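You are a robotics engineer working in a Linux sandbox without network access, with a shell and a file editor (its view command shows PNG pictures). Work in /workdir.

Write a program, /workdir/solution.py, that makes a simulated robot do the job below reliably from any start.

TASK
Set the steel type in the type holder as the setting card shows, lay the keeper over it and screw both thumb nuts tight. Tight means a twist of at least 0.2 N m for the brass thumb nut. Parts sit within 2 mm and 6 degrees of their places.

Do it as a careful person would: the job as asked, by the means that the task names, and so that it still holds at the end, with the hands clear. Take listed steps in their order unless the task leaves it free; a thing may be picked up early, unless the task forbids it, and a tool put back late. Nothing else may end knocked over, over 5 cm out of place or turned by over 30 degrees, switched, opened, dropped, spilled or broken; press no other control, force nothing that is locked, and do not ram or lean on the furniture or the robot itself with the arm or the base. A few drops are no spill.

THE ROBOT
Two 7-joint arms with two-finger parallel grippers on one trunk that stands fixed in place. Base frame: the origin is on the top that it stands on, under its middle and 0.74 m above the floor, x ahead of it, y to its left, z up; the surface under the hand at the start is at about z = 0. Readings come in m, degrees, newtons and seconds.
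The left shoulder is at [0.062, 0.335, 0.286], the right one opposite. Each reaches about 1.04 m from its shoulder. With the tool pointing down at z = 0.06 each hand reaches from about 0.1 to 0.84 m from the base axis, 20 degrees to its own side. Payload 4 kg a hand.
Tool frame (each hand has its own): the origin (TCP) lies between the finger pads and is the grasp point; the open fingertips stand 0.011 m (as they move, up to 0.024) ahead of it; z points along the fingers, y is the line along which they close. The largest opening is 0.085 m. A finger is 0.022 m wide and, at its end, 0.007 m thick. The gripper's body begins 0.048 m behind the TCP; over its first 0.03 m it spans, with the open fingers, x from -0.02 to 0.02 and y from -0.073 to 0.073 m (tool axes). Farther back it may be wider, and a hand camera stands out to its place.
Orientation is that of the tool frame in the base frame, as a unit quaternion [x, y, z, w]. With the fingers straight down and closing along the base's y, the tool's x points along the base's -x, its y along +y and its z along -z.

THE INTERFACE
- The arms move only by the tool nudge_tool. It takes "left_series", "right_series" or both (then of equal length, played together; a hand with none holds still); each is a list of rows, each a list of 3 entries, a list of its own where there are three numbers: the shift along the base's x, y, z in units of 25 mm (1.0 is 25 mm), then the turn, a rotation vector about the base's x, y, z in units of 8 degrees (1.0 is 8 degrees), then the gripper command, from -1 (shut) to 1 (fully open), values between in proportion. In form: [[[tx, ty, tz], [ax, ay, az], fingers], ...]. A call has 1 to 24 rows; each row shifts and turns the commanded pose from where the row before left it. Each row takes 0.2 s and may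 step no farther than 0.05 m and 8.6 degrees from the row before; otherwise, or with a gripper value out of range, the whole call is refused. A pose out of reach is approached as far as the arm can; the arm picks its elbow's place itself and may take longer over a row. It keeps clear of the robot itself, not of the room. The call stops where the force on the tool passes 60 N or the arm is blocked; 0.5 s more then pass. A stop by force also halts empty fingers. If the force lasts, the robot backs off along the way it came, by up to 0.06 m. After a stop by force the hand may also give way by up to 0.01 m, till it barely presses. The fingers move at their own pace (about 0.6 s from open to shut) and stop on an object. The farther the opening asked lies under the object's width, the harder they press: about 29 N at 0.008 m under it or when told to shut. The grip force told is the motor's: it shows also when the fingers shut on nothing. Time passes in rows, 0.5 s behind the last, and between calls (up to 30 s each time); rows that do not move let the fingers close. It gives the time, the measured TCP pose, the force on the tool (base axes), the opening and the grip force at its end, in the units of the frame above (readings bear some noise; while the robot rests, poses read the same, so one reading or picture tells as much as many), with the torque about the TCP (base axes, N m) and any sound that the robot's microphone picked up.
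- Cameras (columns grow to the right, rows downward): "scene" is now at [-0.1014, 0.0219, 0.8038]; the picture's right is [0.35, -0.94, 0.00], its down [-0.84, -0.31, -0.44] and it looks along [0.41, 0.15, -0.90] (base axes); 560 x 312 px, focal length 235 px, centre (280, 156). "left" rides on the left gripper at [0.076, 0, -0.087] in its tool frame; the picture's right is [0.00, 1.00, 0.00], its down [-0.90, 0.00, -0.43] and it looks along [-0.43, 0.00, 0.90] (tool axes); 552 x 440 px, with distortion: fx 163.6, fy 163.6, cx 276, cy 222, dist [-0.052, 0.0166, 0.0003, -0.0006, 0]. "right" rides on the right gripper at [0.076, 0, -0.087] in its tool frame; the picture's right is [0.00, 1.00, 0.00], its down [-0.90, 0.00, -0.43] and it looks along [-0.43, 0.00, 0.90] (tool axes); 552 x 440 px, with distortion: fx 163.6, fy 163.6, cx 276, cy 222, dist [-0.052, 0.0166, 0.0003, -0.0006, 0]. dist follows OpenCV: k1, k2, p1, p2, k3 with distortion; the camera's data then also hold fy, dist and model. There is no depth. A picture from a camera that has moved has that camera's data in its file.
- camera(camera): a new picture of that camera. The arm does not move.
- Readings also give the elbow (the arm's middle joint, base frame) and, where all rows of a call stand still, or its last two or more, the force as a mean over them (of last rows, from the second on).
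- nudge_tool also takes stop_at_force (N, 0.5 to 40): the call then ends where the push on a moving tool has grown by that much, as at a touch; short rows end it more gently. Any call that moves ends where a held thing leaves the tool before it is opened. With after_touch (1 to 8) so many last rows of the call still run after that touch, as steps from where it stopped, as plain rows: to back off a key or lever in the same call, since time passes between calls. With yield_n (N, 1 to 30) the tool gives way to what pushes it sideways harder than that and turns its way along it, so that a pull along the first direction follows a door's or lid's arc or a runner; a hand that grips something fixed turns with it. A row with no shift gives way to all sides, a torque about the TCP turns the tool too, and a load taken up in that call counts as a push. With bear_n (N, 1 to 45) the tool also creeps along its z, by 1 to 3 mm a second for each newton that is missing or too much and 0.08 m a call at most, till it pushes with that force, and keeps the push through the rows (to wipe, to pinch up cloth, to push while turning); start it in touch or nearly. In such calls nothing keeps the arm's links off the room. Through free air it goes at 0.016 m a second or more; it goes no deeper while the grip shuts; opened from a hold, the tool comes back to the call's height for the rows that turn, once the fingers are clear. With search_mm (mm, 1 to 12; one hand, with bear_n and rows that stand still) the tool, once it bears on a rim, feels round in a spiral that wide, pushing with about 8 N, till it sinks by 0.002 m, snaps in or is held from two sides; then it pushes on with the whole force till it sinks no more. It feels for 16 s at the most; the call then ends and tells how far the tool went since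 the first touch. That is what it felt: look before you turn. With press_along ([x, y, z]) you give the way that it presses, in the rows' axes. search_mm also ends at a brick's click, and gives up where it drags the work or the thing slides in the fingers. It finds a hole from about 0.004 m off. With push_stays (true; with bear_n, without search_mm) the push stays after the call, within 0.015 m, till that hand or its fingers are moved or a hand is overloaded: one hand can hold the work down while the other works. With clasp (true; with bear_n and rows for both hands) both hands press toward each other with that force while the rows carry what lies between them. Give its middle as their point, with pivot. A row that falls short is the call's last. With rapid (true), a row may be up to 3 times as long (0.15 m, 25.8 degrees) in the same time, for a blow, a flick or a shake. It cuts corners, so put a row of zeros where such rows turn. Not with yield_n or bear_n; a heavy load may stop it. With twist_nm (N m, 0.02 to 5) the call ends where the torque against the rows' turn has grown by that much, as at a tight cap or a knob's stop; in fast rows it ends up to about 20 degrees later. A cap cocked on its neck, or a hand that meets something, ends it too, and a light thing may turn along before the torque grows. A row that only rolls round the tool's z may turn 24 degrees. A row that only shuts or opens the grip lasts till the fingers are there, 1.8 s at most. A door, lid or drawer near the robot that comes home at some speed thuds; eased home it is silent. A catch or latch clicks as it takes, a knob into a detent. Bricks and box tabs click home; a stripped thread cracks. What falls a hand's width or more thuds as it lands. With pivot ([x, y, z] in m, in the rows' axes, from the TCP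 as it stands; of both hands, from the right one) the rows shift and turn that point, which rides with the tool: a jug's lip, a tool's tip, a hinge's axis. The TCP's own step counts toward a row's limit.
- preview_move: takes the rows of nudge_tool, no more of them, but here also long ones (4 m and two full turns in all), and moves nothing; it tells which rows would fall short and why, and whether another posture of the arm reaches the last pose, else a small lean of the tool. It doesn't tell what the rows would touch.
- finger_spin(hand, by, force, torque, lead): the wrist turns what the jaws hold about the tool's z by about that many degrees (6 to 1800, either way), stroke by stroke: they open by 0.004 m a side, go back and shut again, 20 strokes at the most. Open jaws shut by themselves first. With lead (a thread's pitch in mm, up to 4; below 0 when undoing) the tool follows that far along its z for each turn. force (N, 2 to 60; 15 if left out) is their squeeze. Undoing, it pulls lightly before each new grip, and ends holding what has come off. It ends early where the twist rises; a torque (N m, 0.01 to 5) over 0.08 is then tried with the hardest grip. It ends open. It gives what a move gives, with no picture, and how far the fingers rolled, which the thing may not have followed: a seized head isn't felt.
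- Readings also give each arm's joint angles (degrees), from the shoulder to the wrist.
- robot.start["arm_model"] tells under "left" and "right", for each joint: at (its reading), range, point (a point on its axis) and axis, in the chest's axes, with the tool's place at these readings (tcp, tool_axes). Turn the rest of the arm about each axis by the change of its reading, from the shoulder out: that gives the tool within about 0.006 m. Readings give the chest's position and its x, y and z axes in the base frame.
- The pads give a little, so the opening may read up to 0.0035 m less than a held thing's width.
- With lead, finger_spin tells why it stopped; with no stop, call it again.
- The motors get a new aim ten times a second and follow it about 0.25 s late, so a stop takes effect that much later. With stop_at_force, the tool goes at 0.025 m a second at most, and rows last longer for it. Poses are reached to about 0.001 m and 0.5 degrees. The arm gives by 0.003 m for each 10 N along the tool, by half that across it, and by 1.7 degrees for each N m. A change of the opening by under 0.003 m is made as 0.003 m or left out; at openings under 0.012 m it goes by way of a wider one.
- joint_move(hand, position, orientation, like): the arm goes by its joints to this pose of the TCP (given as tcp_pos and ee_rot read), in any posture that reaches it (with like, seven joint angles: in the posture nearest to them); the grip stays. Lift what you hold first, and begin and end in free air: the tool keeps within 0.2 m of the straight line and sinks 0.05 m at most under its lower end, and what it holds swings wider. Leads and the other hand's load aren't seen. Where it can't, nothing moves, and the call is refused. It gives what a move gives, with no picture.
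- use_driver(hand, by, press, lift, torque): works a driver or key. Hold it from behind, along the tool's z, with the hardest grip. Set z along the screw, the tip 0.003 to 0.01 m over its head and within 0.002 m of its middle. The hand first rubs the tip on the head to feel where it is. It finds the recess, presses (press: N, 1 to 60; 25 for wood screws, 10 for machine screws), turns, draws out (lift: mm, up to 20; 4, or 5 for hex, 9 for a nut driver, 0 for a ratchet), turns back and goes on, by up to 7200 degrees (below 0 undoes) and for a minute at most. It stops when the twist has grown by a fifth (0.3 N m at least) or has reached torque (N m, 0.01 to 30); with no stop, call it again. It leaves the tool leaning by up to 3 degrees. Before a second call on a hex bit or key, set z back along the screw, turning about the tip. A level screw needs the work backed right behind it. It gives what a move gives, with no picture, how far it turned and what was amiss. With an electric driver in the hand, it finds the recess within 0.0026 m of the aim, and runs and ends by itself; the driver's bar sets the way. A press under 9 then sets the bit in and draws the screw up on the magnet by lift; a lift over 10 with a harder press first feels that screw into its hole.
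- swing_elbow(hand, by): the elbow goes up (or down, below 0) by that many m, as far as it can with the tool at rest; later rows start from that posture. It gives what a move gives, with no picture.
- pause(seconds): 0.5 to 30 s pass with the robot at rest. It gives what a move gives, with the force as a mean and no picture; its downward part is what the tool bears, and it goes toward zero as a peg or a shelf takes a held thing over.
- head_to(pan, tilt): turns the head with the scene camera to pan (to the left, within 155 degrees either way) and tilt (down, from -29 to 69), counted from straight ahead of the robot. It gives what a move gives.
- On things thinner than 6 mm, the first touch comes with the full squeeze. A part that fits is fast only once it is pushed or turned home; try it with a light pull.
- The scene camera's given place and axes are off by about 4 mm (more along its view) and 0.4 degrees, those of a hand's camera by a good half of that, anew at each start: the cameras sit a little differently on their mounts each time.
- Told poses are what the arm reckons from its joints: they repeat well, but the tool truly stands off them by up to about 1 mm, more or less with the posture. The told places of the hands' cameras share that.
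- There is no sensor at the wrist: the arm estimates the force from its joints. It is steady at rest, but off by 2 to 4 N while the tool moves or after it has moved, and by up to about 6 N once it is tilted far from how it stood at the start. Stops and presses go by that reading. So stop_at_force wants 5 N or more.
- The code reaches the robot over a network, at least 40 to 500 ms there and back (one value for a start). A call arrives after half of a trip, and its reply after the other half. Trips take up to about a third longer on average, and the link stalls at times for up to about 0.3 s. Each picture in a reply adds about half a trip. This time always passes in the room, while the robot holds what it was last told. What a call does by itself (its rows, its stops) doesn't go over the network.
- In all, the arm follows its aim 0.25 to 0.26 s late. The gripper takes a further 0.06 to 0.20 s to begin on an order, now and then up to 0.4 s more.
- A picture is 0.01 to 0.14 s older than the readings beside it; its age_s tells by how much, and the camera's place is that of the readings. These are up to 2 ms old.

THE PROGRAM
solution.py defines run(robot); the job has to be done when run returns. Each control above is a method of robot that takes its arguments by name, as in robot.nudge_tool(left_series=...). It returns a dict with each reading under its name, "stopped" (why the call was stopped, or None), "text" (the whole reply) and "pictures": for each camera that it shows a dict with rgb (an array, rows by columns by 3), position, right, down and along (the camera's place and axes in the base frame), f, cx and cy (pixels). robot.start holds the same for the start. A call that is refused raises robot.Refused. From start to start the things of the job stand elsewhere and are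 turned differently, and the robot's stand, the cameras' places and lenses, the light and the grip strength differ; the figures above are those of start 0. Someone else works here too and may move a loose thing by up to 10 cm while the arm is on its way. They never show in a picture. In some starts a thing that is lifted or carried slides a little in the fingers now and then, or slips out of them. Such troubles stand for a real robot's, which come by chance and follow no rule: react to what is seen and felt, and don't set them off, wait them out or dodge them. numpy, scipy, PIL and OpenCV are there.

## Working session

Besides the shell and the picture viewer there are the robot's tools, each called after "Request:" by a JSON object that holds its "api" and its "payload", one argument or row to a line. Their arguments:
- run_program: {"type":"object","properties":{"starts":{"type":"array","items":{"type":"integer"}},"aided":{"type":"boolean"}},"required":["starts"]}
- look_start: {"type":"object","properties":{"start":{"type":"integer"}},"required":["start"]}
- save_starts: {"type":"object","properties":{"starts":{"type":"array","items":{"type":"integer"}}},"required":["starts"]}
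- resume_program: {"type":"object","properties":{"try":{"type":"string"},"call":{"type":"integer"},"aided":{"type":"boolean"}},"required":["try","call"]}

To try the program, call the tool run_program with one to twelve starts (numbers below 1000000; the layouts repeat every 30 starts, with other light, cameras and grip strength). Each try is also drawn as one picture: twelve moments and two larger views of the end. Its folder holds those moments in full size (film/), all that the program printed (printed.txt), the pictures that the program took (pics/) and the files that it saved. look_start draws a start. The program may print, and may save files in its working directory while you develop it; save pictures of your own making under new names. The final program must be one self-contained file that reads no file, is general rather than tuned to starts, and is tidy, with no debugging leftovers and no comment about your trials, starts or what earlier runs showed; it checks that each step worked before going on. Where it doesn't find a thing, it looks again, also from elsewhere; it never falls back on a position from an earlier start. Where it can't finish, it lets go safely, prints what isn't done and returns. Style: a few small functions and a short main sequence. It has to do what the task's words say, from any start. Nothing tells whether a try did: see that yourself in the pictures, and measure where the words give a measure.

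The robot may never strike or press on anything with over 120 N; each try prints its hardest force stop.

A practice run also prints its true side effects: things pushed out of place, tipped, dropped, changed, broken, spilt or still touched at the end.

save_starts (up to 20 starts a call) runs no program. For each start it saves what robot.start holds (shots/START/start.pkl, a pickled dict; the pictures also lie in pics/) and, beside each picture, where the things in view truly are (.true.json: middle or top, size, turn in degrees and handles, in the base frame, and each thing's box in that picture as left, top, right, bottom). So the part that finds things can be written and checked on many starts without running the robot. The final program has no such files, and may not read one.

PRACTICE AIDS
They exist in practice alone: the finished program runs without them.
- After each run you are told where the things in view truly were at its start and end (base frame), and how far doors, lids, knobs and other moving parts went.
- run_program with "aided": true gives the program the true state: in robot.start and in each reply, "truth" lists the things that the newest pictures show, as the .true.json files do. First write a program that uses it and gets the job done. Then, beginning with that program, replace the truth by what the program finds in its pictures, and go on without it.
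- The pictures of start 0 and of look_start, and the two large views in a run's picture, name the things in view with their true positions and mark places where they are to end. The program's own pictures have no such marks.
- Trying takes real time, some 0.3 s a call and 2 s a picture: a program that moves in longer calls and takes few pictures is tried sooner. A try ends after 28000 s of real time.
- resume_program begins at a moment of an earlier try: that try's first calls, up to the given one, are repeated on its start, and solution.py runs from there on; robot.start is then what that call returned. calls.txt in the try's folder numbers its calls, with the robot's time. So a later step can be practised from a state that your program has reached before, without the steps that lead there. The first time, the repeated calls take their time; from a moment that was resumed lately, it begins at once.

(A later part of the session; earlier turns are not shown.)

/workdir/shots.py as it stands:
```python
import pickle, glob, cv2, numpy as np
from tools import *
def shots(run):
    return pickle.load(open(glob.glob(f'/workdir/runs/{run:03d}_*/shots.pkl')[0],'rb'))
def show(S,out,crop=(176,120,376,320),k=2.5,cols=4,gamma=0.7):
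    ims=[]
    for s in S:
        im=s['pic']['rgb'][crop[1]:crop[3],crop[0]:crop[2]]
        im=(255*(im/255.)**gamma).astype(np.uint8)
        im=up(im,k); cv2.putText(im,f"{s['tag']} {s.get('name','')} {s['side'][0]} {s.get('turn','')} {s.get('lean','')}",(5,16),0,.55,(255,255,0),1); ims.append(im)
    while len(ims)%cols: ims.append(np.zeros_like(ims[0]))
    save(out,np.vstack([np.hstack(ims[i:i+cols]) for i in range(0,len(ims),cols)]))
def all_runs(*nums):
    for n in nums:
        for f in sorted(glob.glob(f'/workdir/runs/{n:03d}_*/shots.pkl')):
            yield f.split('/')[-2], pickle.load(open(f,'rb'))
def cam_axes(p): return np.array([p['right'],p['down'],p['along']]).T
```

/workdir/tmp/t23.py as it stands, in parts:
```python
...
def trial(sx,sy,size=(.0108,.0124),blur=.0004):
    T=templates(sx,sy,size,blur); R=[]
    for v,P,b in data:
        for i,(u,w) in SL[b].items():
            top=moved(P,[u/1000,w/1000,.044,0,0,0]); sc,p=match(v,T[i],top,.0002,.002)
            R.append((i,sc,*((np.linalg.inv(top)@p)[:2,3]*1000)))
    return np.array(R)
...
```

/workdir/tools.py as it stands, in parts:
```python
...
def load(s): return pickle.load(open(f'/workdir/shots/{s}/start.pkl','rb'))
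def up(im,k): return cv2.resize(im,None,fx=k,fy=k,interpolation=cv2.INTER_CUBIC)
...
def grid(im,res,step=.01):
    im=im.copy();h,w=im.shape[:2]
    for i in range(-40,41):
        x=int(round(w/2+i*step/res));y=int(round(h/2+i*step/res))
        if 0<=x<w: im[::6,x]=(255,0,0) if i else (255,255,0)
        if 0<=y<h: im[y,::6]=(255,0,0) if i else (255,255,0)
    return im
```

```bash
cd /workdir; cat > src/motion.py <<'E'
import cv2
import numpy as np
from scipy.ndimage import gaussian_filter1d
from scipy.optimize import least_squares, linear_sum_assignment
from scipy.spatial import cKDTree
from scipy.spatial.transform import Rotation


class Trouble(Exception):
    """A step did not work."""


class Slipped(Trouble):
    """The held part has left the fingers."""


# ---------------------------------------------------------------- geometry
# Lengths are metres and angles degrees. A frame is a 4 x 4 matrix. A hand pose is
# (x, y, z, yaw, lean); a positive lean tips the fingers toward the hand camera's side.

UP = np.array([0.0, 0.0, 1.0])
inv, norm = np.linalg.inv, np.linalg.norm


def wrap(angle):
    return (angle + 180.0) % 360.0 - 180.0


def unit(v):
    return v / norm(v, axis=-1, keepdims=True)


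def ramp(value, low, high):
    return np.clip((value - low) / (high - low), 0, 1)


def spin(yaw):
    return Rotation.from_euler("z", yaw, degrees=True).as_matrix()


def frame(place, axes=np.eye(3)):
    result = np.eye(4)
    result[:3, :3], result[:3, 3] = axes, place
    return result


def flat_frame(x, y, z=0.0, yaw=0.0):
    return frame([x, y, z], spin(yaw))


def moved(start, by):
    """The frame shifted and, with six numbers, turned (rotation vector) in its own axes."""
    turn = Rotation.from_rotvec(by[3:6] if len(by) > 3 else [0, 0, 0], degrees=True)
    return start @ frame(by[:3], turn.as_matrix())


def place_points(where, points):
    return np.asarray(points, float) @ where[:3, :3].T + where[:3, 3]


def heading(where):
    return np.degrees(np.arctan2(where[1, 0], where[0, 0]))


def lattice(width, depth, cell):
    """Points on a plane, as rows from back to front and columns from left to right."""
    u = (np.arange(round(width / cell)) - (round(width / cell) - 1) / 2) * cell
    v = (np.arange(round(depth / cell)) - (round(depth / cell) - 1) / 2) * -cell
    return np.stack(np.broadcast_arrays(u[None], v[:, None], 0.0), -1)


def tool_axes(pose):
    angles = np.asarray(pose, float)[..., 3:5] + [0.0, 180.0]
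    return Rotation.from_euler("ZY", angles, degrees=True).as_matrix()


def tool_frame(pose):
    return frame(pose[:3], tool_axes(pose))


def hand_pose(tool):
    yaw, lean = np.arctan2(-tool[0, 1], tool[1, 1]), np.arctan2(tool[2, 0], -tool[2, 2])
    return np.r_[tool[:3, 3], np.degrees([yaw, lean])]


def shifted(pose, by):
    return pose + np.r_[by, 0.0, 0.0]


def raised(pose, by):
    return shifted(pose, by * UP)


# ---------------------------------------------------------------- arms

WRIST = 0.3095                    # from the TCP back to the wrist joint
UPPER_ARM, FOREARM = 0.4208, 0.3143
REACH = (0.250, 0.722)            # usable distances from shoulder to wrist
FULL_OPENING = 0.085
TRAVEL_HEIGHT = 0.11
COLUMNS = np.array([[0.06, 0.33, 0.054], [0.06, -0.33, 0.054], [-0.015, 0.0, 0.042]])   # x, y, radius
BODY_BALLS = np.array(            # x, y, z and radius in the tool frame, the wrist last
    [[0, .038, -.05, .024], [0, -.038, -.05, .024], [.072, 0, -.1, .03]]
    + [[0, 0, -back, .045] for back in (.1, .15, .2, .25, WRIST)])
FINGER_BALL = np.array([[0, 0, 0, .022]])
CAMERA_PLACE = np.array([0.076, 0.0, -0.087])
CAMERA_AXES = np.array([[0, -0.9, -0.43], [1, 0, 0], [0, -0.43, 0.9]])


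def tip_ahead(opening):
    """How far the fingertips stand ahead of the TCP."""
    return 0.024 - 0.013 * ((opening + 0.012) / 0.097) ** 2


class Arm:
    def __init__(self, robot, side):
        self.robot, self.side = robot, side
        self.sign = 1 if side == "left" else -1
        self.shoulder = np.array([0.06, 0.33 * self.sign, 0.2857])
        self.reply = robot.start
        self.aim = self.tool
        self.opening = FULL_OPENING
        self.load = FINGER_BALL
        self.boards = cKDTree(np.zeros((0, 3)))
        self.lens = Lens()

    def read(self, name):
        return np.array(self.reply[f"{self.side}_{name}"], float)

    @property
    def tool(self):
        """The measured tool frame."""
        return frame(self.read("tcp_pos"), Rotation.from_quat(self.read("ee_rot")).as_matrix())

    @property
    def pose(self):
        """The commanded hand pose."""
        return hand_pose(self.aim)

    # -- reach

    def to_polar(self, pose):
        """Bearing and distance of the wrist, height, the camera's turn from outward, lean."""
        out = pose[:2] - WRIST * tool_axes(pose)[:2, 2] - self.shoulder[:2]
        bearing = np.degrees(np.arctan2(out[1], out[0]))
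        return np.array([bearing, np.hypot(*out), pose[2], wrap(pose[3] + 180 - bearing), pose[4]])

    def from_polar(self, polar):
        bearing, radius, z, turn, lean = np.moveaxis(np.asarray(polar, float), -1, 0)
        pose = np.stack([radius * np.cos(np.radians(bearing)), radius * np.sin(np.radians(bearing)),
                         z, turn + bearing - 180, lean], -1)
        pose[..., :2] += self.shoulder[:2] + WRIST * tool_axes(pose)[..., :2, 2]
        return pose

    def posture(self, poses):
        """Slope of the upper arm, bend and roll of the wrist, with the elbow up."""
        axes = tool_axes(poses)
        span = poses[:, :3] - WRIST * axes[:, :, 2] - self.shoulder
        length = norm(span, axis=1, keepdims=True)
        along = (UPPER_ARM ** 2 - FOREARM ** 2 + length ** 2) / (2 * length)
        rise = unit(UP - unit(span) * unit(span)[:, 2:])
        elbow = unit(span) * along + rise * np.sqrt(np.maximum(UPPER_ARM ** 2 - along ** 2, 0))
        fore = np.einsum("ni,nij->nj", unit(span - elbow), axes)
        return np.degrees([np.arctan2(elbow[:, 2], np.sum(elbow[:, :2] * unit(span[:, :2]), axis=1)),
                           np.arccos(np.clip(fore[:, 2], -1, 1)), np.arctan2(fore[:, 1], fore[:, 0])])

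    def room(self, poses):
        """For each pose, the room to each of the arm's limits and obstacles; a degree counts as 1 mm."""
        poses = np.atleast_2d(poses)
        shape = np.r_[self.load, BODY_BALLS]
        balls, radius = poses[:, None, :3] + np.einsum("nij,bj->nbi", tool_axes(poses), shape[:, :3]), shape[:, 3]
        span = balls[:, -1] - self.shoulder
        slope, bend, roll = self.posture(poses)
        forearm = self.shoulder[:2] + np.linspace(0.3, 1, 8)[:, None, None] * span[:, :2]
        columns = norm(balls[:, :, None, :2] - COLUMNS[:, :2], axis=-1) - COLUMNS[:, 2]
        boards = self.boards.query(balls, distance_upper_bound=0.15)[0]
        return np.c_[norm(span, axis=1) - REACH[0], REACH[1] - norm(span, axis=1),
                     np.c_[81 - slope, bend - 6, 112 - bend, 158 - abs(roll)] / 1000,
                     np.min((balls[..., 2] - radius)[:, len(self.load):], axis=1) - 0.041,
                     np.min(columns.min(2) - radius, axis=1), np.min(boards - radius, axis=1) - 0.012,
                     norm(forearm - COLUMNS[2, :2], axis=-1).min(0) - 0.085]

    def margin(self, poses):
        """The least room over the last but one axis of an array of poses."""
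        poses = np.asarray(poses, float)
        return self.room(poses.reshape(-1, 5)).reshape(poses.shape[:-2] + (-1,)).min(-1)

    def route(self, start, goal):
        """Poses from start to goal that swing round the shoulder and keep clear, or None."""
        a, b = self.to_polar(start), self.to_polar(goal)
        if abs(a[3]) > 120 and np.array_equal(start, self.pose):
            roll = self.read("joint angles")[6] * -self.sign
            a[3] += 360 * np.round((roll - a[3]) / 360)
        floor = np.minimum(0.0, self.room([start, goal]).min(0) - 0.002)
        floor[5] = -1.0 if abs(a[3]) > 150 else floor[5]
        chance = np.random.default_rng(0)
        for attempt in range(200):
            stops = [a, b]
            if attempt:
                shift = chance.normal(size=5) * [12, 0.05, 0.08, 25, 8] * min(1.0, attempt / 40)
                shift[2] = abs(shift[2])
                stops[1:1] = [a + (b - a) * part + shift for part in np.sort(chance.random(2))]
            poses = self.from_polar(np.vstack([
                np.linspace(p, q, 2 + int(np.max(abs(q - p) / [4, .03, .03, 7, 5])))[1:]
                for p, q in zip(stops, stops[1:])]))
            if np.all(self.room(poses) >= floor):
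                return poses
        return None

    def viewpoints(self, points, toward=UP, nearest=0.15, like=None):
        """Poses that show all these points from a direction: the handiest or the most alike first."""
        yaw, lean, distance = (grid.ravel() for grid in np.meshgrid(
            np.arange(-180, 180, 15), np.arange(-45, 46, 7.5), nearest + np.arange(0, 0.25, 0.02)))
        poses = np.c_[np.zeros((len(yaw), 3)), yaw + (0 if like is None else like[3]), lean]
        axes = tool_axes(poses)
        eyes = np.mean(points, axis=0) + distance[:, None] * toward
        poses[:, :3] = eyes - axes @ CAMERA_PLACE
        camera = self.robot.start["pictures"][self.side]
        pixels = to_pixels(camera, *np.moveaxis((points - eyes[:, None]) @ axes @ CAMERA_AXES, -1, 0))
        shown = np.all(in_picture(camera, pixels, 0.0) & (norm(pixels - [camera["cx"], camera["cy"]], axis=-1) < 205), 1)
        cost = 600 * distance + (0.4 * abs(lean) + 0.15 * abs(self.posture(poses)[2]) if like is None
                                 else 2.5 * abs(yaw) + 1.5 * abs(lean - like[4]))
        good = np.flatnonzero(shown & (self.room(poses).min(1) > 0.004) & (poses[:, 2] > 0.085))
        return poses[good[np.argsort(cost[good])]]

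    # -- moves

    def rows(self, poses, step, turn=8.0):
        rows, last = [], self.aim
        grip = float(np.clip(2 * self.opening / FULL_OPENING - 1, -1, 1))
        for tool in map(tool_frame, np.atleast_2d(poses)):
            shift = tool[:3, 3] - last[:3, 3]
            twist = Rotation.from_matrix(tool[:3, :3] @ last[:3, :3].T).as_rotvec(degrees=True)
            n = 1 + int(max(norm(shift) / step, norm(twist) / turn) - 1e-6)
            rows += [[(shift / n / 0.025).tolist(), (twist / n / 8).tolist(), grip]] * n
            last = tool
        return rows

    def in_reach(self, poses):
        """Ask the robot whether it can follow these poses from where it is."""
        poses = poses[np.unique(np.linspace(0, len(poses) - 1, 24).round().astype(int))]
        try:
            reply = self.robot.preview_move(**{f"{self.side}_series": self.rows(poses, 10.0, 360.0)})
        except self.robot.Refused:
            return True
        return "fall short" not in reply["text"]

    def play(self, rows, **options):
        """Run rows; returns False if the robot stopped early."""
        for first in range(0, len(rows), 24):
            batch = rows[first:first + 24]
            self.reply = self.robot.nudge_tool(**{f"{self.side}_series": batch}, **options)
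            for shift, twist, _ in batch:
                turn = Rotation.from_rotvec(np.multiply(twist, 8), degrees=True).as_matrix()
                self.aim = frame(self.aim[:3, 3] + np.multiply(shift, 0.025), turn @ self.aim[:3, :3])
            stopped = self.reply["stopped"]
            if stopped or norm(self.tool[:3, 3] - self.aim[:3, 3]) > 0.006:
                if options:
                    self.aim[2, 3] = self.tool[2, 3]
                else:
                    self.aim = self.tool
                if stopped and "left the tool" in stopped:
                    raise Slipped("a part slipped out of the fingers")
                return False
        return True

    def go(self, poses, step=0.045):
        if not self.play(self.rows(poses, step)):
            raise Trouble(f"the {self.side} arm was stopped: {self.reply['stopped']}")

    def travel(self, goal):
        way = self.route(self.pose, goal)
        if way is None:
            raise Trouble(f"no clear way for the {self.side} hand")
        self.go(way)

    def rise_to(self, z, step=0.02):
        if self.pose[2] < z - 0.001:
            self.go(raised(self.pose, z - self.pose[2]), step)

    def steer(self, point, goal, heights):
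        """Lower a point that rides with the tool over a goal, correcting by the measured pose."""
        for step, height in enumerate(heights + heights[-1:] * 3):
            miss = goal - place_points(self.tool, point)
            if step >= len(heights) and norm(miss[:2]) < 0.0005:
                break
            self.go(shifted(self.pose, miss * ([0.5, 0.5, 1] if step else [0.8, 0.8, 1]) + height * UP), 0.008)

    def feel_down(self, point, z, force=7.0):
        """Gently lower a point that rides with the tool to a height; returns how far above it ends."""
        for _ in range(3):
            before = place_points(self.tool, point)[2] - z
            arrived = self.play(self.rows(raised(self.pose, -before), 0.002), stop_at_force=force)
            left = place_points(self.tool, point)[2] - z
            if arrived or left < 0.001 or before - left < 0.001:
                break
        return left

    def set_opening(self, opening):
        self.opening = opening
        self.play(self.rows(self.pose, 1.0))
        return float(self.read("width"))

    def park(self):
        self.rise_to(TRAVEL_HEIGHT)
        self.travel(self.from_polar([75.0 * self.sign, 0.42, 0.31, 0.0, 0.0]))
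        if abs(self.read("joint angles")[2]) > 25:
            self.reply = self.robot.swing_elbow(hand=self.side, by=0.3)

    def look(self, pose=None):
        if pose is not None:
            self.travel(pose)
        self.reply = self.robot.pause(seconds=0.5)
        picture = self.robot.camera(camera=self.side)["pictures"][self.side]
        return View(picture, self.lens, self.tool, float(self.read("width")))
E
cat > src/camera.py <<'E'


# ---------------------------------------------------------------- cameras

MOUNT_SPREAD = [0.002] * 3 + [0.2] * 3 + [0.005]


class Lens:
    """What has been learnt about one hand camera."""

    def __init__(self):
        self.mount = np.zeros(7)      # error of its told place, axes and focal length
        self.calibrated = False
        self.mat = None               # the colour in which it shows the mat


class View:
    """One picture of a hand camera, with the channels in which things stand out."""

    def __init__(self, picture, lens, tool, opening):
        self.data, self.lens, self.tool, self.opening = picture, lens, tool, opening
        self.told = frame(picture["position"], np.array([picture[k] for k in ("right", "down", "along")]).T)
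        rgb = picture["rgb"].astype(np.float32)
        if lens.mat is None:
            pixels = rgb[:220].reshape(-1, 3) + 4
            greenness = pixels[:, 1] / pixels[:, 0]
            green = pixels[greenness > np.percentile(greenness, 60)]
            lens.mat = np.median(green / green[:, 1:2], axis=0)
        red, green, blue = np.moveaxis(rgb / lens.mat, -1, 0)
        self.light, self.dark, self.warm, self.yellow = rgb.mean(-1), -rgb.mean(-1), red - green, green - blue
        red, green, blue = (np.log(cv2.GaussianBlur(colour, (0, 0), 0.7) + 6) for colour in (red, green, blue))
        self.mat = 1 - ramp(np.hypot(red - green, blue - green), 0.1, 0.17)
        self.golden = ramp(green - blue, 0.07, 0.17) * ramp(red - green, 0.1, 0.2)
        self.pale = (1 - self.mat) * (1 - self.golden) * ramp(self.light / np.median(self.light[:220]), 0.6, 0.9)

    @property
    def origin(self):
        return moved(self.told, self.lens.mount)[:3, 3]

    def project(self, points, mount=None):
        mount = self.lens.mount if mount is None else mount
        x, y, z = np.moveaxis(place_points(inv(moved(self.told, mount)), points), -1, 0)
        return to_pixels(self.data, x, y, z / (1 + mount[6]))

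    def shows(self, pixels):
        return in_picture(self.data, pixels, self.opening)

    def sample(self, channel, pixels):
        return cv2.remap(getattr(self, channel), pixels.astype(np.float32), None, cv2.INTER_CUBIC,
                         borderMode=cv2.BORDER_REPLICATE)

    def rectify(self, channel, plane, width, depth, cell):
        """The picture as it lies on the xy plane of a frame, and where that plane is seen."""
        pixels = self.project(place_points(plane, lattice(width, depth, cell)))
        return self.sample(channel, pixels), self.shows(pixels)


def to_pixels(camera, x, y, z):
    z = np.maximum(z, 0.3 * np.hypot(x, y) + 1e-6)
    x, y = x / z, y / z
    k1, k2, p1, p2, k3 = camera["dist"]
    r = x * x + y * y
    scale = 1 + r * (k1 + r * (k2 + r * k3))
    return np.stack([camera["cx"] + camera["f"] * (x * scale + 2 * p1 * x * y + p2 * (r + 2 * x * x)),
                     camera["cy"] + camera["fy"] * (y * scale + p1 * (r + 2 * y * y) + 2 * p2 * x * y)], -1)


def in_picture(camera, pixels, opening):
    """Whether pixels lie in the picture and are not hidden by the gripper."""
    height, width = camera["rgb"].shape[:2]
    column, row = pixels[..., 0], pixels[..., 1]
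    across, ahead = abs(column - camera["cx"]) / camera["f"], (row - camera["cy"]) / camera["f"]
    gap = opening / 0.246
    free = (ahead < 0.075 + 0.55 * np.maximum(across - gap - 0.09, 0)) | ((across < gap - 0.04) & (ahead < 0.55))
    return free & (column > 4) & (column < width - 5) & (row > 4) & (row < height - 5)


def match(view, pattern, plane, cell, reach):
    """Slide a pattern over the xy plane of a frame; returns the best likeness and the frame there."""
    extra = round(reach / cell)
    rows, columns = np.array(pattern.shape) + 2 * extra
    picture = view.rectify("light", plane, columns * cell, rows * cell, cell)[0]
    scores = cv2.matchTemplate(picture, pattern.astype(np.float32), cv2.TM_CCOEFF_NORMED)
    row, column = np.unravel_index(scores.argmax(), scores.shape)
    return float(scores.max()), moved(plane, [(column - extra) * cell, (extra - row) * cell, 0])


# An outline is an array of rows: a point on an edge, and the direction out of the thing there.

def rectangle(width, depth, z, corner=0.003):
    rows = []
    for size, half, way in ((width, depth / 2, [0, 1, 0]), (depth, width / 2, [1, 0, 0])):
        steps = np.linspace(-size / 2 + corner, size / 2 - corner, int(90 * np.sqrt(size)))
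        for out in (np.array(way), -np.array(way)):
            rows += [np.r_[out * half + np.cross(UP, out) * s + z * UP, out] for s in steps]
    return np.array(rows)


def circle(radius, z, count=28):
    out = np.array([spin(angle)[:, 0] for angle in np.arange(count) * 360 / count])
    return np.c_[out * radius + z * UP, out]


def find_edges(view, channel, outline, where, reach):
    """Which of the outline's points show, with their edges' pixels, normals and strengths."""
    points, out = place_points(where, outline[:, :3]), outline[:, 3:] @ where[:3, :3].T
    pixels = view.project(points)
    side_shows = np.sum(unit(view.origin - points) * out, axis=1) * outline[:, 2] > 0.0008
    keep = view.shows(pixels) & ~side_shows
    if not keep.any():
        return keep, np.zeros((0, 2)), np.zeros((0, 2)), np.zeros(0)
    points, out, pixels = points[keep], out[keep], pixels[keep]
    run = unit(view.project(points + 0.001 * np.cross(where[:3, 2], out)) - pixels)
    normal = run[:, ::-1] * [1, -1]
    normal *= np.sign(np.sum(normal * (view.project(points + 0.001 * out) - pixels), axis=1))[:, None]
    steps = np.arange(-reach - 3, reach + 3.1, 0.25)
    line = pixels[:, None] + steps[:, None] * normal[:, None]
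    profile = sum(view.sample(channel, line + side * run[:, None]) for side in (-1, 0, 1)) / 3
    fall = -gaussian_filter1d(profile, 3.5, axis=1, order=1)[:, 11:-11]
    best = fall[:, 1:-1].argmax(1) + 1
    before, peak, after = (fall[np.arange(len(fall)), best + k] for k in (-1, 0, 1))
    crest = (peak > before) & (peak >= after) & (peak > 0.35)
    offset = steps[best + 11] + 0.125 * (after - before) / np.maximum(2 * peak - before - after, 1e-6)
    strength = np.where(crest, np.minimum(peak / (0.6 * np.percentile(peak, 70) + 1e-6), 1), 0) ** 2
    return keep, pixels + np.clip(offset, -reach, reach)[:, None] * normal, normal, strength


def align(views, channel, outline, where, spread, reach=5.0, held=False, calibrate=False):
    """Move a frame till its outline lies on the pictures' edges; returns it and the share that fits.

    spread tells how far the frame may be off in its own six freedoms. A held frame is given in
    the tool frame. With calibrate, the camera's mounting error is found as well.
    """
    spread = np.r_[spread, MOUNT_SPREAD if calibrate else []]
    free = np.flatnonzero(spread)
    change = np.r_[np.zeros(6), views[0].lens.mount if calibrate else []]
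    starts = [view.tool @ where if held else where for view in views]

    def misses(trial):
        mount = trial[6:] if calibrate else None
        return np.concatenate([
            np.sum((view.project(place_points(moved(start, trial), outline[keep, :3]), mount) - pixels) * normal, 1)
            for view, start, (keep, pixels, normal, _) in zip(views, starts, found)])

    for width in (reach, reach / 2, 2.0, 1.5):
        found = [find_edges(view, channel, outline, moved(start, change), width) for view, start in zip(views, starts)]
        strength = np.concatenate([edges[3] for edges in found])
        if np.count_nonzero(strength) < 6:
            return where, 0.0
        miss = misses(change)
        slopes = np.array([misses(change + 0.01 * spread * np.eye(len(spread))[i]) - miss for i in free]).T * 100
        step = np.zeros(len(free))
        for scale in (width, width / 2, width / 4, width / 4):
            weight = strength / (1 + ((miss + slopes @ step) / scale) ** 2) ** 2
            step = -np.linalg.solve(slopes.T * weight @ slopes + np.eye(len(free)),
                                    slopes.T @ (weight * miss) + change[free] / spread[free])
        change[free] += step * spread[free]
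        if calibrate:
            views[0].lens.mount = change[6:].copy()
    return moved(where, change), float(np.mean((abs(misses(change)) < 0.8) & (strength > 0.1)))
E
cat > src/things.py <<'E'


# ---------------------------------------------------------------- things on the bench
# A thing's frame lies under its middle; x runs along it, y to its back, z up.

class Shape:
    """What a kind of thing looks like: its size, its top edge and the channels that show it."""

    def __init__(self, name, size, outline, colour="golden", edge="yellow", yaws=range(-180, 0, 3)):
        self.name, self.size, self.outline = name, np.array(size), outline
        self.colour, self.edge, self.yaws = colour, edge, yaws
        self.inside = outline[:, :2] - 0.005 * outline[:, 3:5]
        self.outside = outline[:, :2] + 0.009 * outline[:, 3:5]


class Thing:
    def __init__(self, shape, where, glyph=None):
        self.shape, self.where, self.glyph = shape, where, glyph

    @property
    def place(self):
        return self.where[:3, 3]

    def corners(self, border=0.0):
        width, depth, height = self.shape.size + [2 * border, 2 * border, 0]
        return place_points(self.where, [[x * width / 2, y * depth / 2, height] for x in (-1, 1) for y in (-1, 1)])

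    def distance(self, points):
        """How far points are from the thing's bounding box."""
        half = self.shape.size / 2
        return np.max(abs(place_points(inv(self.where), points) - half * UP) - half, axis=-1)


def holder_outline():
    """The holder's top edge but for the middle of its ends, which the studs' bosses may hide."""
    sides = rectangle(0.245, 0.056, 0.022)
    ends = [[x * 0.1225, y * v, 0.022, x, 0, 0] for x in (-1, 1) for y in (-1, 1) for v in np.linspace(.017, .025, 6)]
    return np.r_[sides[sides[:, 4] != 0], ends]


HOLDER = Shape("holder", (0.245, 0.056, 0.022), holder_outline(), "pale", "warm")
BLOCK = Shape("type block", (0.135, 0.1, 0.015), rectangle(0.135, 0.1, 0.015), edge="warm")
KEEPER = Shape("keeper", (0.24, 0.034, 0.005), rectangle(0.24, 0.034, 0.005, corner=0.006))
NUT = Shape("nut", (0.027, 0.027, 0.016), circle(0.0135, 0.016), yaws=[0])
TYPE = Shape("type", (0.012, 0.017, 0.038), rectangle(0.012, 0.017, 0.038))
BOARD = Shape("board", (0.42, 0.3, 0.0), rectangle(0.42, 0.3, 0.0), "pale", yaws=range(-130, -49, 2))
BOARD.inside = np.array([[u, 0.01] for u in np.linspace(-0.2, 0.2, 40)])       # a board is found by its foot
BOARD.outside = np.r_[BOARD.inside - [0, 0.02], [[-0.222, 0.002], [0.222, 0.002]] * 4]
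BOARD_FACE = moved(np.eye(4), [0, 0, 0, 60, 0, 0])

SLOTS = [[u, 0.03, 0.006] for u in (-.032, 0, .032)] + [[u, -0.03, 0.006] for u in (-.048, -.016, .016, .048)]
POCKETS = [[(i - 4.5) * 0.016, 0, 0.008] for i in range(10)]
STUDS = [[-0.105, 0, 0.053], [0.105, 0, 0.053]]
KEEPER_ON_REST, KEEPER_SEATED = 0.018, 0.0365


def footprint(views, shape, centre, size, cell):
    """Maps of where the shape's colour stands and where the mat shows: 1 yes, -1 no, 0 unseen."""
    planes = [frame(centre + z * UP) for z in (0, shape.size[2])]
    own = mat = count = 0
    for view in views:
        (low, seen), (high, seen_too) = (view.rectify(shape.colour, plane, *size, cell) for plane in planes)
        seen &= seen_too
        own += seen * (2 * np.minimum(low, high) - 1)
        mat += seen * (2 * np.maximum(*(view.rectify("mat", plane, *size, cell)[0] for plane in planes)) - 1)
        count += seen
    return own / np.maximum(count, 1), mat / np.maximum(count, 1)


def search(views, shape, centre, size, count=1, cell=0.004):
    """The frames, with scores from 0 to 1, at which a shape stands out most from the mat in an area."""
    own, mat = footprint(views, shape, centre, size, cell)
    half = int(norm(shape.outside, axis=1).max() / cell) + 1

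    def share(values, points, yaw):
        columns, rows = np.round(points @ spin(yaw)[:2, :2].T / cell).astype(int).T
        kernel = np.zeros((2 * half + 1, 2 * half + 1), np.float32)
        np.add.at(kernel, (half - rows, half + columns), 1 / len(points))
        return ramp(cv2.filter2D(values.astype(np.float32), -1, kernel, borderType=cv2.BORDER_CONSTANT), -0.2, 1)

    scores = np.sqrt([share(own, shape.inside, yaw) * share(mat, shape.outside, yaw) for yaw in shape.yaws])
    places, best, found = lattice(*size, cell) + centre, cv2.GaussianBlur(scores.max(0), (3, 3), 0.6), []
    for _ in range(count):
        at = np.unravel_index(best.argmax(), best.shape)
        yaw = shape.yaws[gaussian_filter1d(scores[:, at[0], at[1]], 0.6).argmax()]
        found.append((float(best[at]), flat_frame(*places[at], yaw)))
        best[norm(places - places[at], axis=-1) < 1.3 * half * cell] = -1
    return found
E
cat > src/glyphs.py <<'E'


# ---------------------------------------------------------------- the card and the glyphs

CELL_PITCH, CELL_SIZE, ROW_HEIGHT = 0.039, (0.035, 0.0565), 0.129      # the card's drawing of the row
CELLS = [np.array([(i - 4.5) * CELL_PITCH, 0, 0]) for i in range(len(POCKETS))]
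CELL_EDGES = np.vstack([rectangle(*CELL_SIZE, 0)[::3] + np.r_[cell, 0, 0, 0] for cell in CELLS])
CARD_TO_TYPE = np.array([0.302, 0.259, 1])
GLYPH_SIZE, GLYPH_CELL = (0.0098, 0.0122), 0.0002
TYPE_TOP = TYPE.size * UP


def find_row(view, board):
    """The card's drawing of the row on a board: its likeness and its frame."""
    u, v, _ = abs(np.moveaxis(lattice(0.41, 0.07, 0.002), -1, 0))
    in_cell = (u < 5 * CELL_PITCH) & (abs(u % CELL_PITCH - CELL_PITCH / 2) < CELL_SIZE[0] / 2) & (v < CELL_SIZE[1] / 2)
    pattern = np.pad(np.where(in_cell, 0.25, 0.6), 8, constant_values=0.9)
    return match(view, pattern, moved(board @ BOARD_FACE, [0, ROW_HEIGHT, 0]), 0.002, 0.03)


def read_glyphs(view, board):
    """The card's glyphs, drawn as they look on the type; None if they cannot be made out."""
    row, fit = align([view], "dark", CELL_EDGES, find_row(view, board)[1], [0.005, 0.005, 0.005, 2, 2, 1], 3.0)
    spots = lattice(*GLYPH_SIZE, GLYPH_CELL) / CARD_TO_TYPE
    pixels = np.array([view.project(place_points(row, spots + cell)) for cell in CELLS])
    if fit > 0.8 and view.shows(pixels).all():
        return [cv2.GaussianBlur(view.sample("light", cell), (0, 0), 2.0) for cell in pixels]
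    return None


def find_glyph(view, glyph, where, reach):
    """Look for a glyph on the head of a type near a frame; returns the likeness and the type's frame."""
    likeness, top = match(view, glyph, moved(where, TYPE_TOP), GLYPH_CELL, reach)
    return likeness, moved(top, -TYPE_TOP)


def find_foot(view, where):
    """Look for the lower edge of the side that a type turns to the camera.

    Returns the likeness, the middle of that edge in the type's frame, and where it seems to be.
    """
    toward = place_points(inv(where), view.origin)[:2]
    axis = int(abs(toward[1]) > abs(toward[0]))
    out = np.eye(3)[axis] * np.sign(toward[axis])
    u, v, _ = np.moveaxis(lattice(TYPE.size[1 - axis] + 0.007, 0.014, GLYPH_CELL), -1, 0)
    pattern = cv2.GaussianBlur(1.0 - ((abs(u) < TYPE.size[1 - axis] / 2) & (v > 0)), (0, 0), 3.0)
    side = frame(out * TYPE.size / 2, np.c_[np.cross(UP, out), UP, out])
    likeness, found = match(view, pattern, where @ side, GLYPH_CELL, 0.009)
    return likeness, side[:3, 3], found[:3, 3]


def see_held_type(views, glyph, held):
    """How a type sits in the fingers, as a frame in the tool frame; None if that cannot be seen."""
    marks = []
    for view in views:
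        likeness, where = find_glyph(view, glyph, view.tool @ held, 0.008)
        if likeness > 0.6:
            marks.append((view, TYPE_TOP, view.project(place_points(where, TYPE_TOP))))
        likeness, point, seen = find_foot(view, view.tool @ held)
        if likeness > 0.75:
            marks.append((view, point, view.project(seen)))
    if len({tuple(point) for _, point, _ in marks}) < 2:
        return None
    pinch = frame([0, 0, 0.016])
    spread = np.array([0.0004, 0.001, 0.0004, 2.0, 2.0, 0.003])       # in the tool frame; last, the slide

    def changed(change):
        return moved(moved(pinch, np.r_[change[:5], 0]) @ inv(pinch) @ held, change[5] * UP)

    def misses(trial):
        trial_held = changed(trial * spread)
        return np.concatenate([trial] + [(view.project(place_points(view.tool @ trial_held, point)) - pixel) / 0.35
                                         for view, point, pixel in marks])

    return changed(least_squares(misses, np.zeros(6), loss="soft_l1", f_scale=2.0).x * spread)
E
cat > dev.py <<'E'
import sys, pickle, numpy as np
sys.path.insert(0,'/workdir')
from shots import *
from scipy.spatial.transform import Rotation
np.set_printoptions(precision=2,suppress=True,linewidth=220,legacy='1.25')
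def use(*names):
    g={}
    exec(compile(''.join(open(f'/workdir/src/{n}.py').read() for n in names),'src','exec'),g)
    return g
LAY=pickle.load(open('/workdir/layouts.pkl','rb'))
def view_of(g,s,lens):
    v=g['View'](s['pic'],lens,g['frame'](s['tcp'],Rotation.from_quat(s['rot']).as_matrix()),s['width']); v.s=s; return v
def views_of(g,S,tags,lenses=None):
    lenses=lenses if lenses is not None else {}
    return [view_of(g,s,lenses.setdefault(s['side'],g['Lens']())) for s in S if s['tag'] in tags]
E
cat > tmp/t25.py <<'E'
from dev import *
g=use('motion','camera','things','glyphs'); globals().update(g)
cal=pickle.load(open('tmp/cal7.pkl','rb'))
for name,S in list(all_runs(12)):
  for side in ('left','right'):
    if (name,side) not in cal: continue
    lenses={}
    V=[v for v in views_of(g,S,('survey','block','keeper'),lenses) if v.s['side']==side]
    lenses[side].mount=cal[name,side][0]
    L=LAY[int(name.split('start')[1])]
    for v in V:
        items=[(BLOCK,flat_frame(*v.s['block'][:2],0,v.s['block'][2]))] if v.s['tag']=='block' else [(KEEPER,flat_frame(*L['keeper'][:2],.018,L['keeper'][2]))]+[(NUT,flat_frame(*n[:2])) for n in L['nuts']] if v.s['tag']=='keeper' else []
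        for sh,P in items:
            line=f'{name[9:]} {side[0]} {sh.name:10} cam {(v.origin-P[:3,3])*1000}'
            for ch in ('warm','yellow'):
                Q,fit=align([v],ch,sh.outline,P,[.005,.005,.005*(sh is not NUT),0,0,3]); line+=f' {ch} {fit:.2f} {(Q-P)[:3,3]*1000} {wrap(heading(Q)-heading(P)):.1f}'
            print(line)
E
./py tmp/t25.py
```

```text
21 l type block cam [  4.88   1.92 162.27] warm 1.00 [-0.7   1.33 -0.61] -0.0 yellow 0.91 [-0.78  1.37 -0.71] -0.1
21 l type block cam [  4.45   3.12 162.77] warm 1.00 [-0.94  0.54 -0.62] 0.4 yellow 0.89 [-0.94  0.59 -0.7 ] 0.3
21 l keeper     cam [ -3.22   3.39 137.56] warm 0.87 [-1.45  0.44 -0.67] 0.2 yellow 0.92 [-1.48  0.39 -0.68] 0.2
21 l nut        cam [  49.78 -250.61  155.56] warm 0.00 [0. 0. 0.] 0.0 yellow 0.00 [0. 0. 0.] 0.0
21 l nut        cam [-103.22   86.39  155.56] warm 0.00 [0. 0. 0.] 0.0 yellow 0.00 [0. 0. 0.] 0.0
22 l type block cam [  1.57  -0.51 165.69] warm 1.00 [-1.35 -0.33 -0.69] 0.2 yellow 0.96 [-1.32 -0.32 -0.77] 0.2
22 l type block cam [  0.78   2.03 291.09] warm 1.00 [-0.39 -0.26 -0.76] 0.0 yellow 0.99 [-0.49  0.04 -1.24] 0.1
22 l keeper     cam [ -1.54   1.55 141.38] warm 0.49 [ 0.14 -0.13 -1.49] -0.5 yellow 0.72 [-1.33 -0.06 -1.24] 0.5
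22 l nut        cam [  -2.54 -205.45  159.38] warm 1.00 [-1.22 -2.76  0.  ] 0.0 yellow 1.00 [-1.26 -3.14  0.  ] 0.0
22 l nut        cam [-35.54 177.55 159.38] warm 0.00 [0. 0. 0.] 0.0 yellow 0.00 [0. 0. 0.] 0.0
22 r type block cam [  1.91  -2.82 170.08] warm 1.00 [ 0.12 -1.43 -0.63] -0.2 yellow 0.93 [ 0.16 -1.45 -0.76] -0.2
22 r type block cam [ -2.22   1.92 169.38] warm 1.00 [-0.87  0.81 -0.44] -0.4 yellow 0.97 [-0.82  0.85 -0.39] -0.4
22 r keeper     cam [ -0.69  -2.5  146.9 ] warm 0.82 [-0.86 -0.43 -1.28] -0.1 yellow 0.88 [-1.08 -1.05 -0.58] 0.0
22 r nut        cam [  -1.69 -209.5   164.9 ] warm 1.00 [ 0.95 -2.36  0.  ] 0.0 yellow 1.00 [ 0.99 -2.65  0.  ] 0.0
22 r nut        cam [-34.69 173.5  164.9 ] warm 1.00 [-2.3   0.36  0.  ] -0.0 yellow 1.00 [-2.3   0.53  0.  ] -0.0
24 l type block cam [ -0.67  -0.78 196.59] warm 1.00 [-2.31 -0.54 -0.08] 0.4 yellow 0.86 [-2.32 -0.36 -0.24] 0.4
24 l type block cam [ -1.43   0.48 171.19] warm 1.00 [-1.36  0.55 -0.44] -0.0 yellow 0.80 [-1.22  0.54 -1.04] 0.0
24 l keeper     cam [ -1.75  -0.45 146.69] warm 0.99 [-1.88 -0.94 -1.18] -0.1 yellow 0.93 [-1.78 -0.92 -1.23] -0.1
24 l nut        cam [  -5.75 -156.45  164.69] warm 1.00 [-2.52 -1.65  0.  ] -0.0 yellow 1.00 [-2.56 -1.86  0.  ] -0.0
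24 l nut        cam [-18.75 196.55 164.69] warm 1.00 [-1.66 -0.02  0.  ] -0.0 yellow 1.00 [-1.82  0.3   0.  ] -0.0
26 l type block cam [ -0.34  -2.02 241.49] warm 1.00 [-0.21 -1.42 -0.88] 0.4 yellow 0.96 [-0.28 -1.2  -1.01] 0.4
26 l type block cam [  1.12  -1.96 165.39] warm 1.00 [-1.88 -2.01 -0.59] 0.7 yellow 0.90 [-1.88 -1.96 -0.57] 0.7
26 l keeper     cam [  1.03  -1.67 140.19] warm 0.97 [-0.89 -0.92 -1.19] 0.6 yellow 0.98 [-1.08 -0.91 -1.13] 0.6
26 l nut        cam [ -38.97 -172.67  158.19] warm 1.00 [-1.11 -1.73  0.  ] 0.0 yellow 1.00 [-1.14 -1.97  0.  ] 0.0
26 l nut        cam [-86.97 240.33 158.19] warm 0.00 [0. 0. 0.] 0.0 yellow 0.00 [0. 0. 0.] 0.0
29 l type block cam [  1.48   0.45 218.87] warm 1.00 [ 1.04 -1.24 -0.8 ] -0.3 yellow 0.98 [ 0.95 -1.16 -1.32] -0.4
29 l type block cam [  0.39  -1.56 168.47] warm 1.00 [ 0.38 -1.4  -0.84] -0.2 yellow 0.91 [ 0.44 -1.47 -1.19] -0.2
29 l keeper     cam [  0.73  -2.59 143.87] warm 0.94 [ 1.32 -1.26 -1.34] -0.3 yellow 0.98 [ 1.3  -1.26 -1.39] -0.3
29 l nut        cam [  18.73 -171.59  161.87] warm 1.00 [ 1.21 -2.18  0.  ] 0.0 yellow 1.00 [ 1.32 -2.65  0.  ] 0.0
29 l nut        cam [-15.27 225.41 161.87] warm 0.00 [0. 0. 0.] 0.0 yellow 0.00 [0. 0. 0.] 0.0
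29 r type block cam [  3.09   1.89 222.43] warm 1.00 [-0.09  0.11 -0.49] 0.0 yellow 1.00 [-0.11  0.08 -0.43] -0.0
29 r type block cam [  0.52   2.72 171.73] warm 1.00 [-0.28  0.09 -1.02] 0.3 yellow 0.98 [-0.33  0.16 -0.97] 0.2
29 r keeper     cam [  3.47  -3.16 148.3 ] warm 0.94 [ 0.59 -0.05 -1.27] 0.1 yellow 1.00 [ 0.67 -0.12 -1.21] 0.1
29 r nut        cam [  21.47 -172.16  166.3 ] warm 1.00 [-0.41 -1.16  0.  ] -0.0 yellow 1.00 [-0.43 -1.23  0.  ] -0.0
29 r nut        cam [-12.53 224.84 166.3 ] warm 1.00 [1.15 0.33 0.  ] 0.0 yellow 1.00 [1.16 0.46 0.  ] -0.0
4 l type block cam [  3.8    1.57 195.07] warm 1.00 [ 0.16  0.8  -0.83] 0.3 yellow 0.93 [ 0.21  0.96 -0.82] 0.2
4 l type block cam [  2.53   4.91 168.77] warm 1.00 [ 0.77  2.68 -1.22] 0.0 yellow 0.92 [ 0.86  2.73 -1.61] -0.0
4 l keeper     cam [  2.64   4.9  143.86] warm 0.94 [ 0.05  2.19 -1.65] 0.0 yellow 0.83 [ 0.13 -0.03  0.89] -0.0
4 l nut        cam [  83.64 -141.1   161.86] warm 0.00 [0. 0. 0.] 0.0 yellow 0.00 [0. 0. 0.] 0.0
4 l nut        cam [  9.64 244.9  161.86] warm 0.00 [0. 0. 0.] 0.0 yellow 0.00 [0. 0. 0.] 0.0
4 r type block cam [  0.14  -0.09 318.36] warm 1.00 [-0.47 -0.66 -1.07] 0.2 yellow 0.95 [-0.39 -0.7  -1.31] 0.1
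4 r type block cam [  1.63  -1.01 168.62] warm 1.00 [-0.24 -1.03 -0.42] -0.1 yellow 0.89 [-0.24 -1.04 -0.44] -0.1
4 r keeper     cam [  2.26  -0.96 143.22] warm 0.97 [-0.46 -1.13 -1.55] -0.1 yellow 0.98 [-0.38 -1.13 -1.6 ] -0.1
4 r nut        cam [  83.26 -146.96  161.22] warm 1.00 [-0.25 -2.75  0.  ] 0.0 yellow 1.00 [ 0.06 -2.93  0.  ] 0.0
4 r nut        cam [  9.26 239.04 161.22] warm 1.00 [-0.15 -0.01  0.  ] -0.0 yellow 1.00 [-0.1   0.19  0.  ] -0.0
```

```bash
cd /workdir; grep -h -c "^==" runs/01[01]*/log.txt runs/009*/log.txt | tr '\n' ' '; grep -h "preview says\|no route" runs/0*/log.txt | sort | uniq -c; grep -h "^==" runs/011*/log.txt | awk '{print $4,$5}' | grep -v '\[' | sort | uniq -c | sort -rn | head -30; grep -h " in False" runs/011*/log.txt | cut -c1-220 | head -20; cat runs/011_start10/calls.txt | sed -n '1,12p;200,225p' | cut -c1-200; ls runs/011_start10
```

```text
13 13 13 13 13 13 13 13 13 13 13 13 2       1   preview says no - right 0 -4 0.0019791920003368324
      1   preview says no - right 0 0 0.0013290127981507444
      1   preview says no - right 0 0 0.004157374499301869
      1   preview says no - right 0 4 0.0006890556211306409
      1   preview says no - right 270 -4 0.006849001412038813
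      1   preview says no - right 270 0 0.0022347014645243135
      1   preview says no - right 270 0 0.013419687318365701
      1   preview says no K right 270 -12 0.008654944968987423
      1   preview says no K right 270 -16 0.0145401895099187
      1   preview says no K right 270 -4 0.00904625791395395
      1   preview says no K right 270 -8 0.0008340595165916495
      1   preview says no K right 270 0 0.004467035755398162
      1   preview says no L left 180 -4 0.010178838080728732
      1   preview says no L left 180 0 0.011830911844465327
     39 180 0
     16 0 0
      7 0 8
      5 0 12
      4 270 -8
      4 0 20
      3 180 -8
      3 0 4
      3 0 -4
      2 270 -12
      2 180 -12
      2 0 16
      1 270 -4
      1 270 -28
      1 270 -20
      1 270 -16
      1 180 8
      1 180 4
      1 180 20
      1 180 16
      1 0 24
      1 0 -8
[194s 157] in False r [  0.2444   0.2056   0.0651 -90.       4.    ] err [ 0.4 -0.5  0. ] F [ 0.6 -1.  -0.2] w 0.0166 q [65 47 -8 83  7 47 15] stopped in row 5 (right hand): the force on the tool changed
[280s 243] in False r [  0.2448   0.1048   0.0631 -90.       0.    ] err [0.6 0.9 0. ] F [ 1.3 -1.6  0.1] w 0.0166 q [ 60  40 -11  99  10  42  14] stopped in row 5 (right hand): the force on the tool changed
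[322s 296] in False r [  0.2442   0.1288   0.055  -90.       0.    ] err [0.8 0.9 0. ] F [-0.2 -2.6 -1. ] w 0.034 q [ 61  43 -11  95  12  43  13] stopped in row 13 (right hand): the force on the tool change
[344s 334] in False r [   0.2448    0.0243    0.0764 -120.        0.    ] err [0.3 0.4 0. ] F [ 0.3 -1.5  1.1] w 0.0278 q [ 58  32  -6 113   6  35  -8] stopped in row 6 (right hand): the force on the tool changed
[378s 392] in False r [   0.2451    0.2343    0.0761 -120.       -0.    ] err [-0.2  1.1  0. ] F [-0.5 -1.5  0. ] w 0.0278 q [ 69  51  -6  71   5  58 -15] stopped in row 6 (right hand): the force on the tool changed
[162s 127] in False l [  0.2446   0.1587   0.0649 -90.      -0.    ] err [ 1.  -0.1  0. ] F [-1.3  2.3  0.9] w 0.0168 q [  51   22   12  141  -15   18 -115] stopped in row 5 (left hand): the force on the tool changed 
[325s 290] in False r [  0.2451   0.2298   0.055  -90.      -0.    ] err [-0.3 -0.2  0. ] F [ 1.1  1.5 -1.4] w 0.034 q [71 52 -1 73  1 55 18] stopped in row 14 (right hand): the force on the tool change
[348s 325] in False r [   0.2458    0.3348    0.0771 -120.       -0.    ] err [-0.7  1.2  0. ] F [0.7 0.8 1.1] w 0.028 q [ 76  66   6  37  -5  77 -12] stopped in row 8 (right hand): the force on the tool changed
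[323s 289] in False r [  0.2458   0.1301   0.0548 -90.      -0.    ] err [-0.5  0.1  0. ] F [ 0.6  1.8 -0.5] w 0.034 q [67 42 -1 95  2 42 21] stopped in row 13 (right hand): the force on the tool change
[344s 328] in False r [   0.2453    0.0243    0.0773 -120.       -0.    ] err [-0.9 -0.6  0. ] F [-0.2  0.4  1.8] w 0.0275 q [ 66  31   6 114  -5  35   2] stopped in row 6 (right hand): the force on the tool changed
[374s 387] in False r [   0.2452    0.2347    0.0802 -120.       -0.    ] err [ 0.3 -0.2  0. ] F [-2.5  0.8  0.3] w 0.0275 q [ 72  50   0  71   0  58 -12] stopped in row 6 (right hand): the force on the tool changed
[359s 316] in False l [ 0.2456 -0.1708  0.055  90.      0.    ] err [-0.5  0.   0. ] F [ 0.2 -1.  -1.2] w 0.0341 q [72 46  5 87 -5 47 24] stopped in row 13 (left hand): the force on the tool changed
[382s 354] in False l [  0.2463  -0.2761   0.0751 120.       0.    ] err [-0.7 -0.1  0. ] F [ 1.  -1.4  1. ] w 0.0273 q [ 78  56  13  60 -12  65  -6] stopped in row 6 (left hand): the force on the tool changed 
[440s 433] in False r [   0.2462   -0.0661    0.0755 -150.       -0.    ] err [-0.7  2.1  0. ] F [ 1.2  1.7 -4.2] w 0.0275 q [ 37  28 -23 127  22  29 -47] stopped in row 6 (right hand): the force on the tool changed
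[149s 113] in False l [ 0.2452  0.1364  0.0645 90.      0.    ] err [0.  1.9 0. ] F [-0.4  1.7 -1.6] w 0.0167 q [ 32  25 -18 138  22  20  22] stopped in row 5 (left hand): the force on the tool changed 
[371s 353] in False r [  0.2448   0.1286   0.0542 -90.      -0.    ] err [0.2 1.5 0. ] F [ 0.3  1.5 -2.7] w 0.0338 q [ 62  43 -10  95  10  42  13] stopped in row 13 (right hand): the force on the tool change
[421s 411] in False l [  0.245    0.0232   0.0758 120.       0.    ] err [0.6 0.6 0. ] F [1.  1.  0.9] w 0.0277 q [ 45  30 -19 121  18  32 -16] stopped in row 6 (left hand): the force on the tool changed 
[487s 474] in False r [   0.2454    0.2336    0.0759 -120.       -0.    ] err [-0.6  2.5  0. ] F [-0.6  1.3  0.5] w 0.0281 q [ 65  52 -13  70  13  59 -20] stopped in row 6 (right hand): the force on the tool changed
[243s 207] in False r [  0.1943   0.1853   0.0661 -90.      12.    ] err [ 0.6 -0.3  0. ] F [-1.7 -1.4  2.7] w 0.0168 q [ 65  41 -13 100  10  29   8] stopped in row 5 (right hand): the force on the tool changed
[266s 229] in False r [  0.1944   0.1395   0.067  -90.       8.    ] err [ 1.2 -0.1  0. ] F [-0.3 -0.8  2.6] w 0.0168 q [ 63  38 -13 104  12  31   7] stopped in row 5 (right hand): the force on the tool changed
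1 0.8 s nudge_tool
2 1.9 s nudge_tool
3 7.3 s nudge_tool
4 12.8 s nudge_tool
5 16.0 s nudge_tool
6 21.5 s nudge_tool
7 24.3 s nudge_tool
8 24.5 s camera
9 27.2 s nudge_tool
10 27.4 s camera
11 32.9 s nudge_tool
12 38.4 s nudge_tool
200 267.6 s nudge_tool
201 268.7 s nudge_tool
202 269.7 s nudge_tool
203 271.0 s nudge_tool
204 271.1 s camera
205 273.8 s nudge_tool
206 274.0 s camera
207 276.1 s nudge_tool
208 277.7 s nudge_tool
209 278.5 s nudge_tool
210 280.3 s nudge_tool
211 281.3 s nudge_tool
212 282.4 s nudge_tool
213 282.6 s camera
214 282.8 s preview_move
215 285.1 s nudge_tool
216 286.2 s nudge_tool
217 286.3 s camera
218 287.5 s nudge_tool
219 288.5 s nudge_tool
220 289.4 s nudge_tool
221 290.2 s nudge_tool
222 291.5 s nudge_tool
223 292.7 s nudge_tool
224 292.9 s camera
225 296.0 s nudge_tool
calls.txt
film
film.png
log.txt
pics
printed.txt
shots.pkl
solution.py
```

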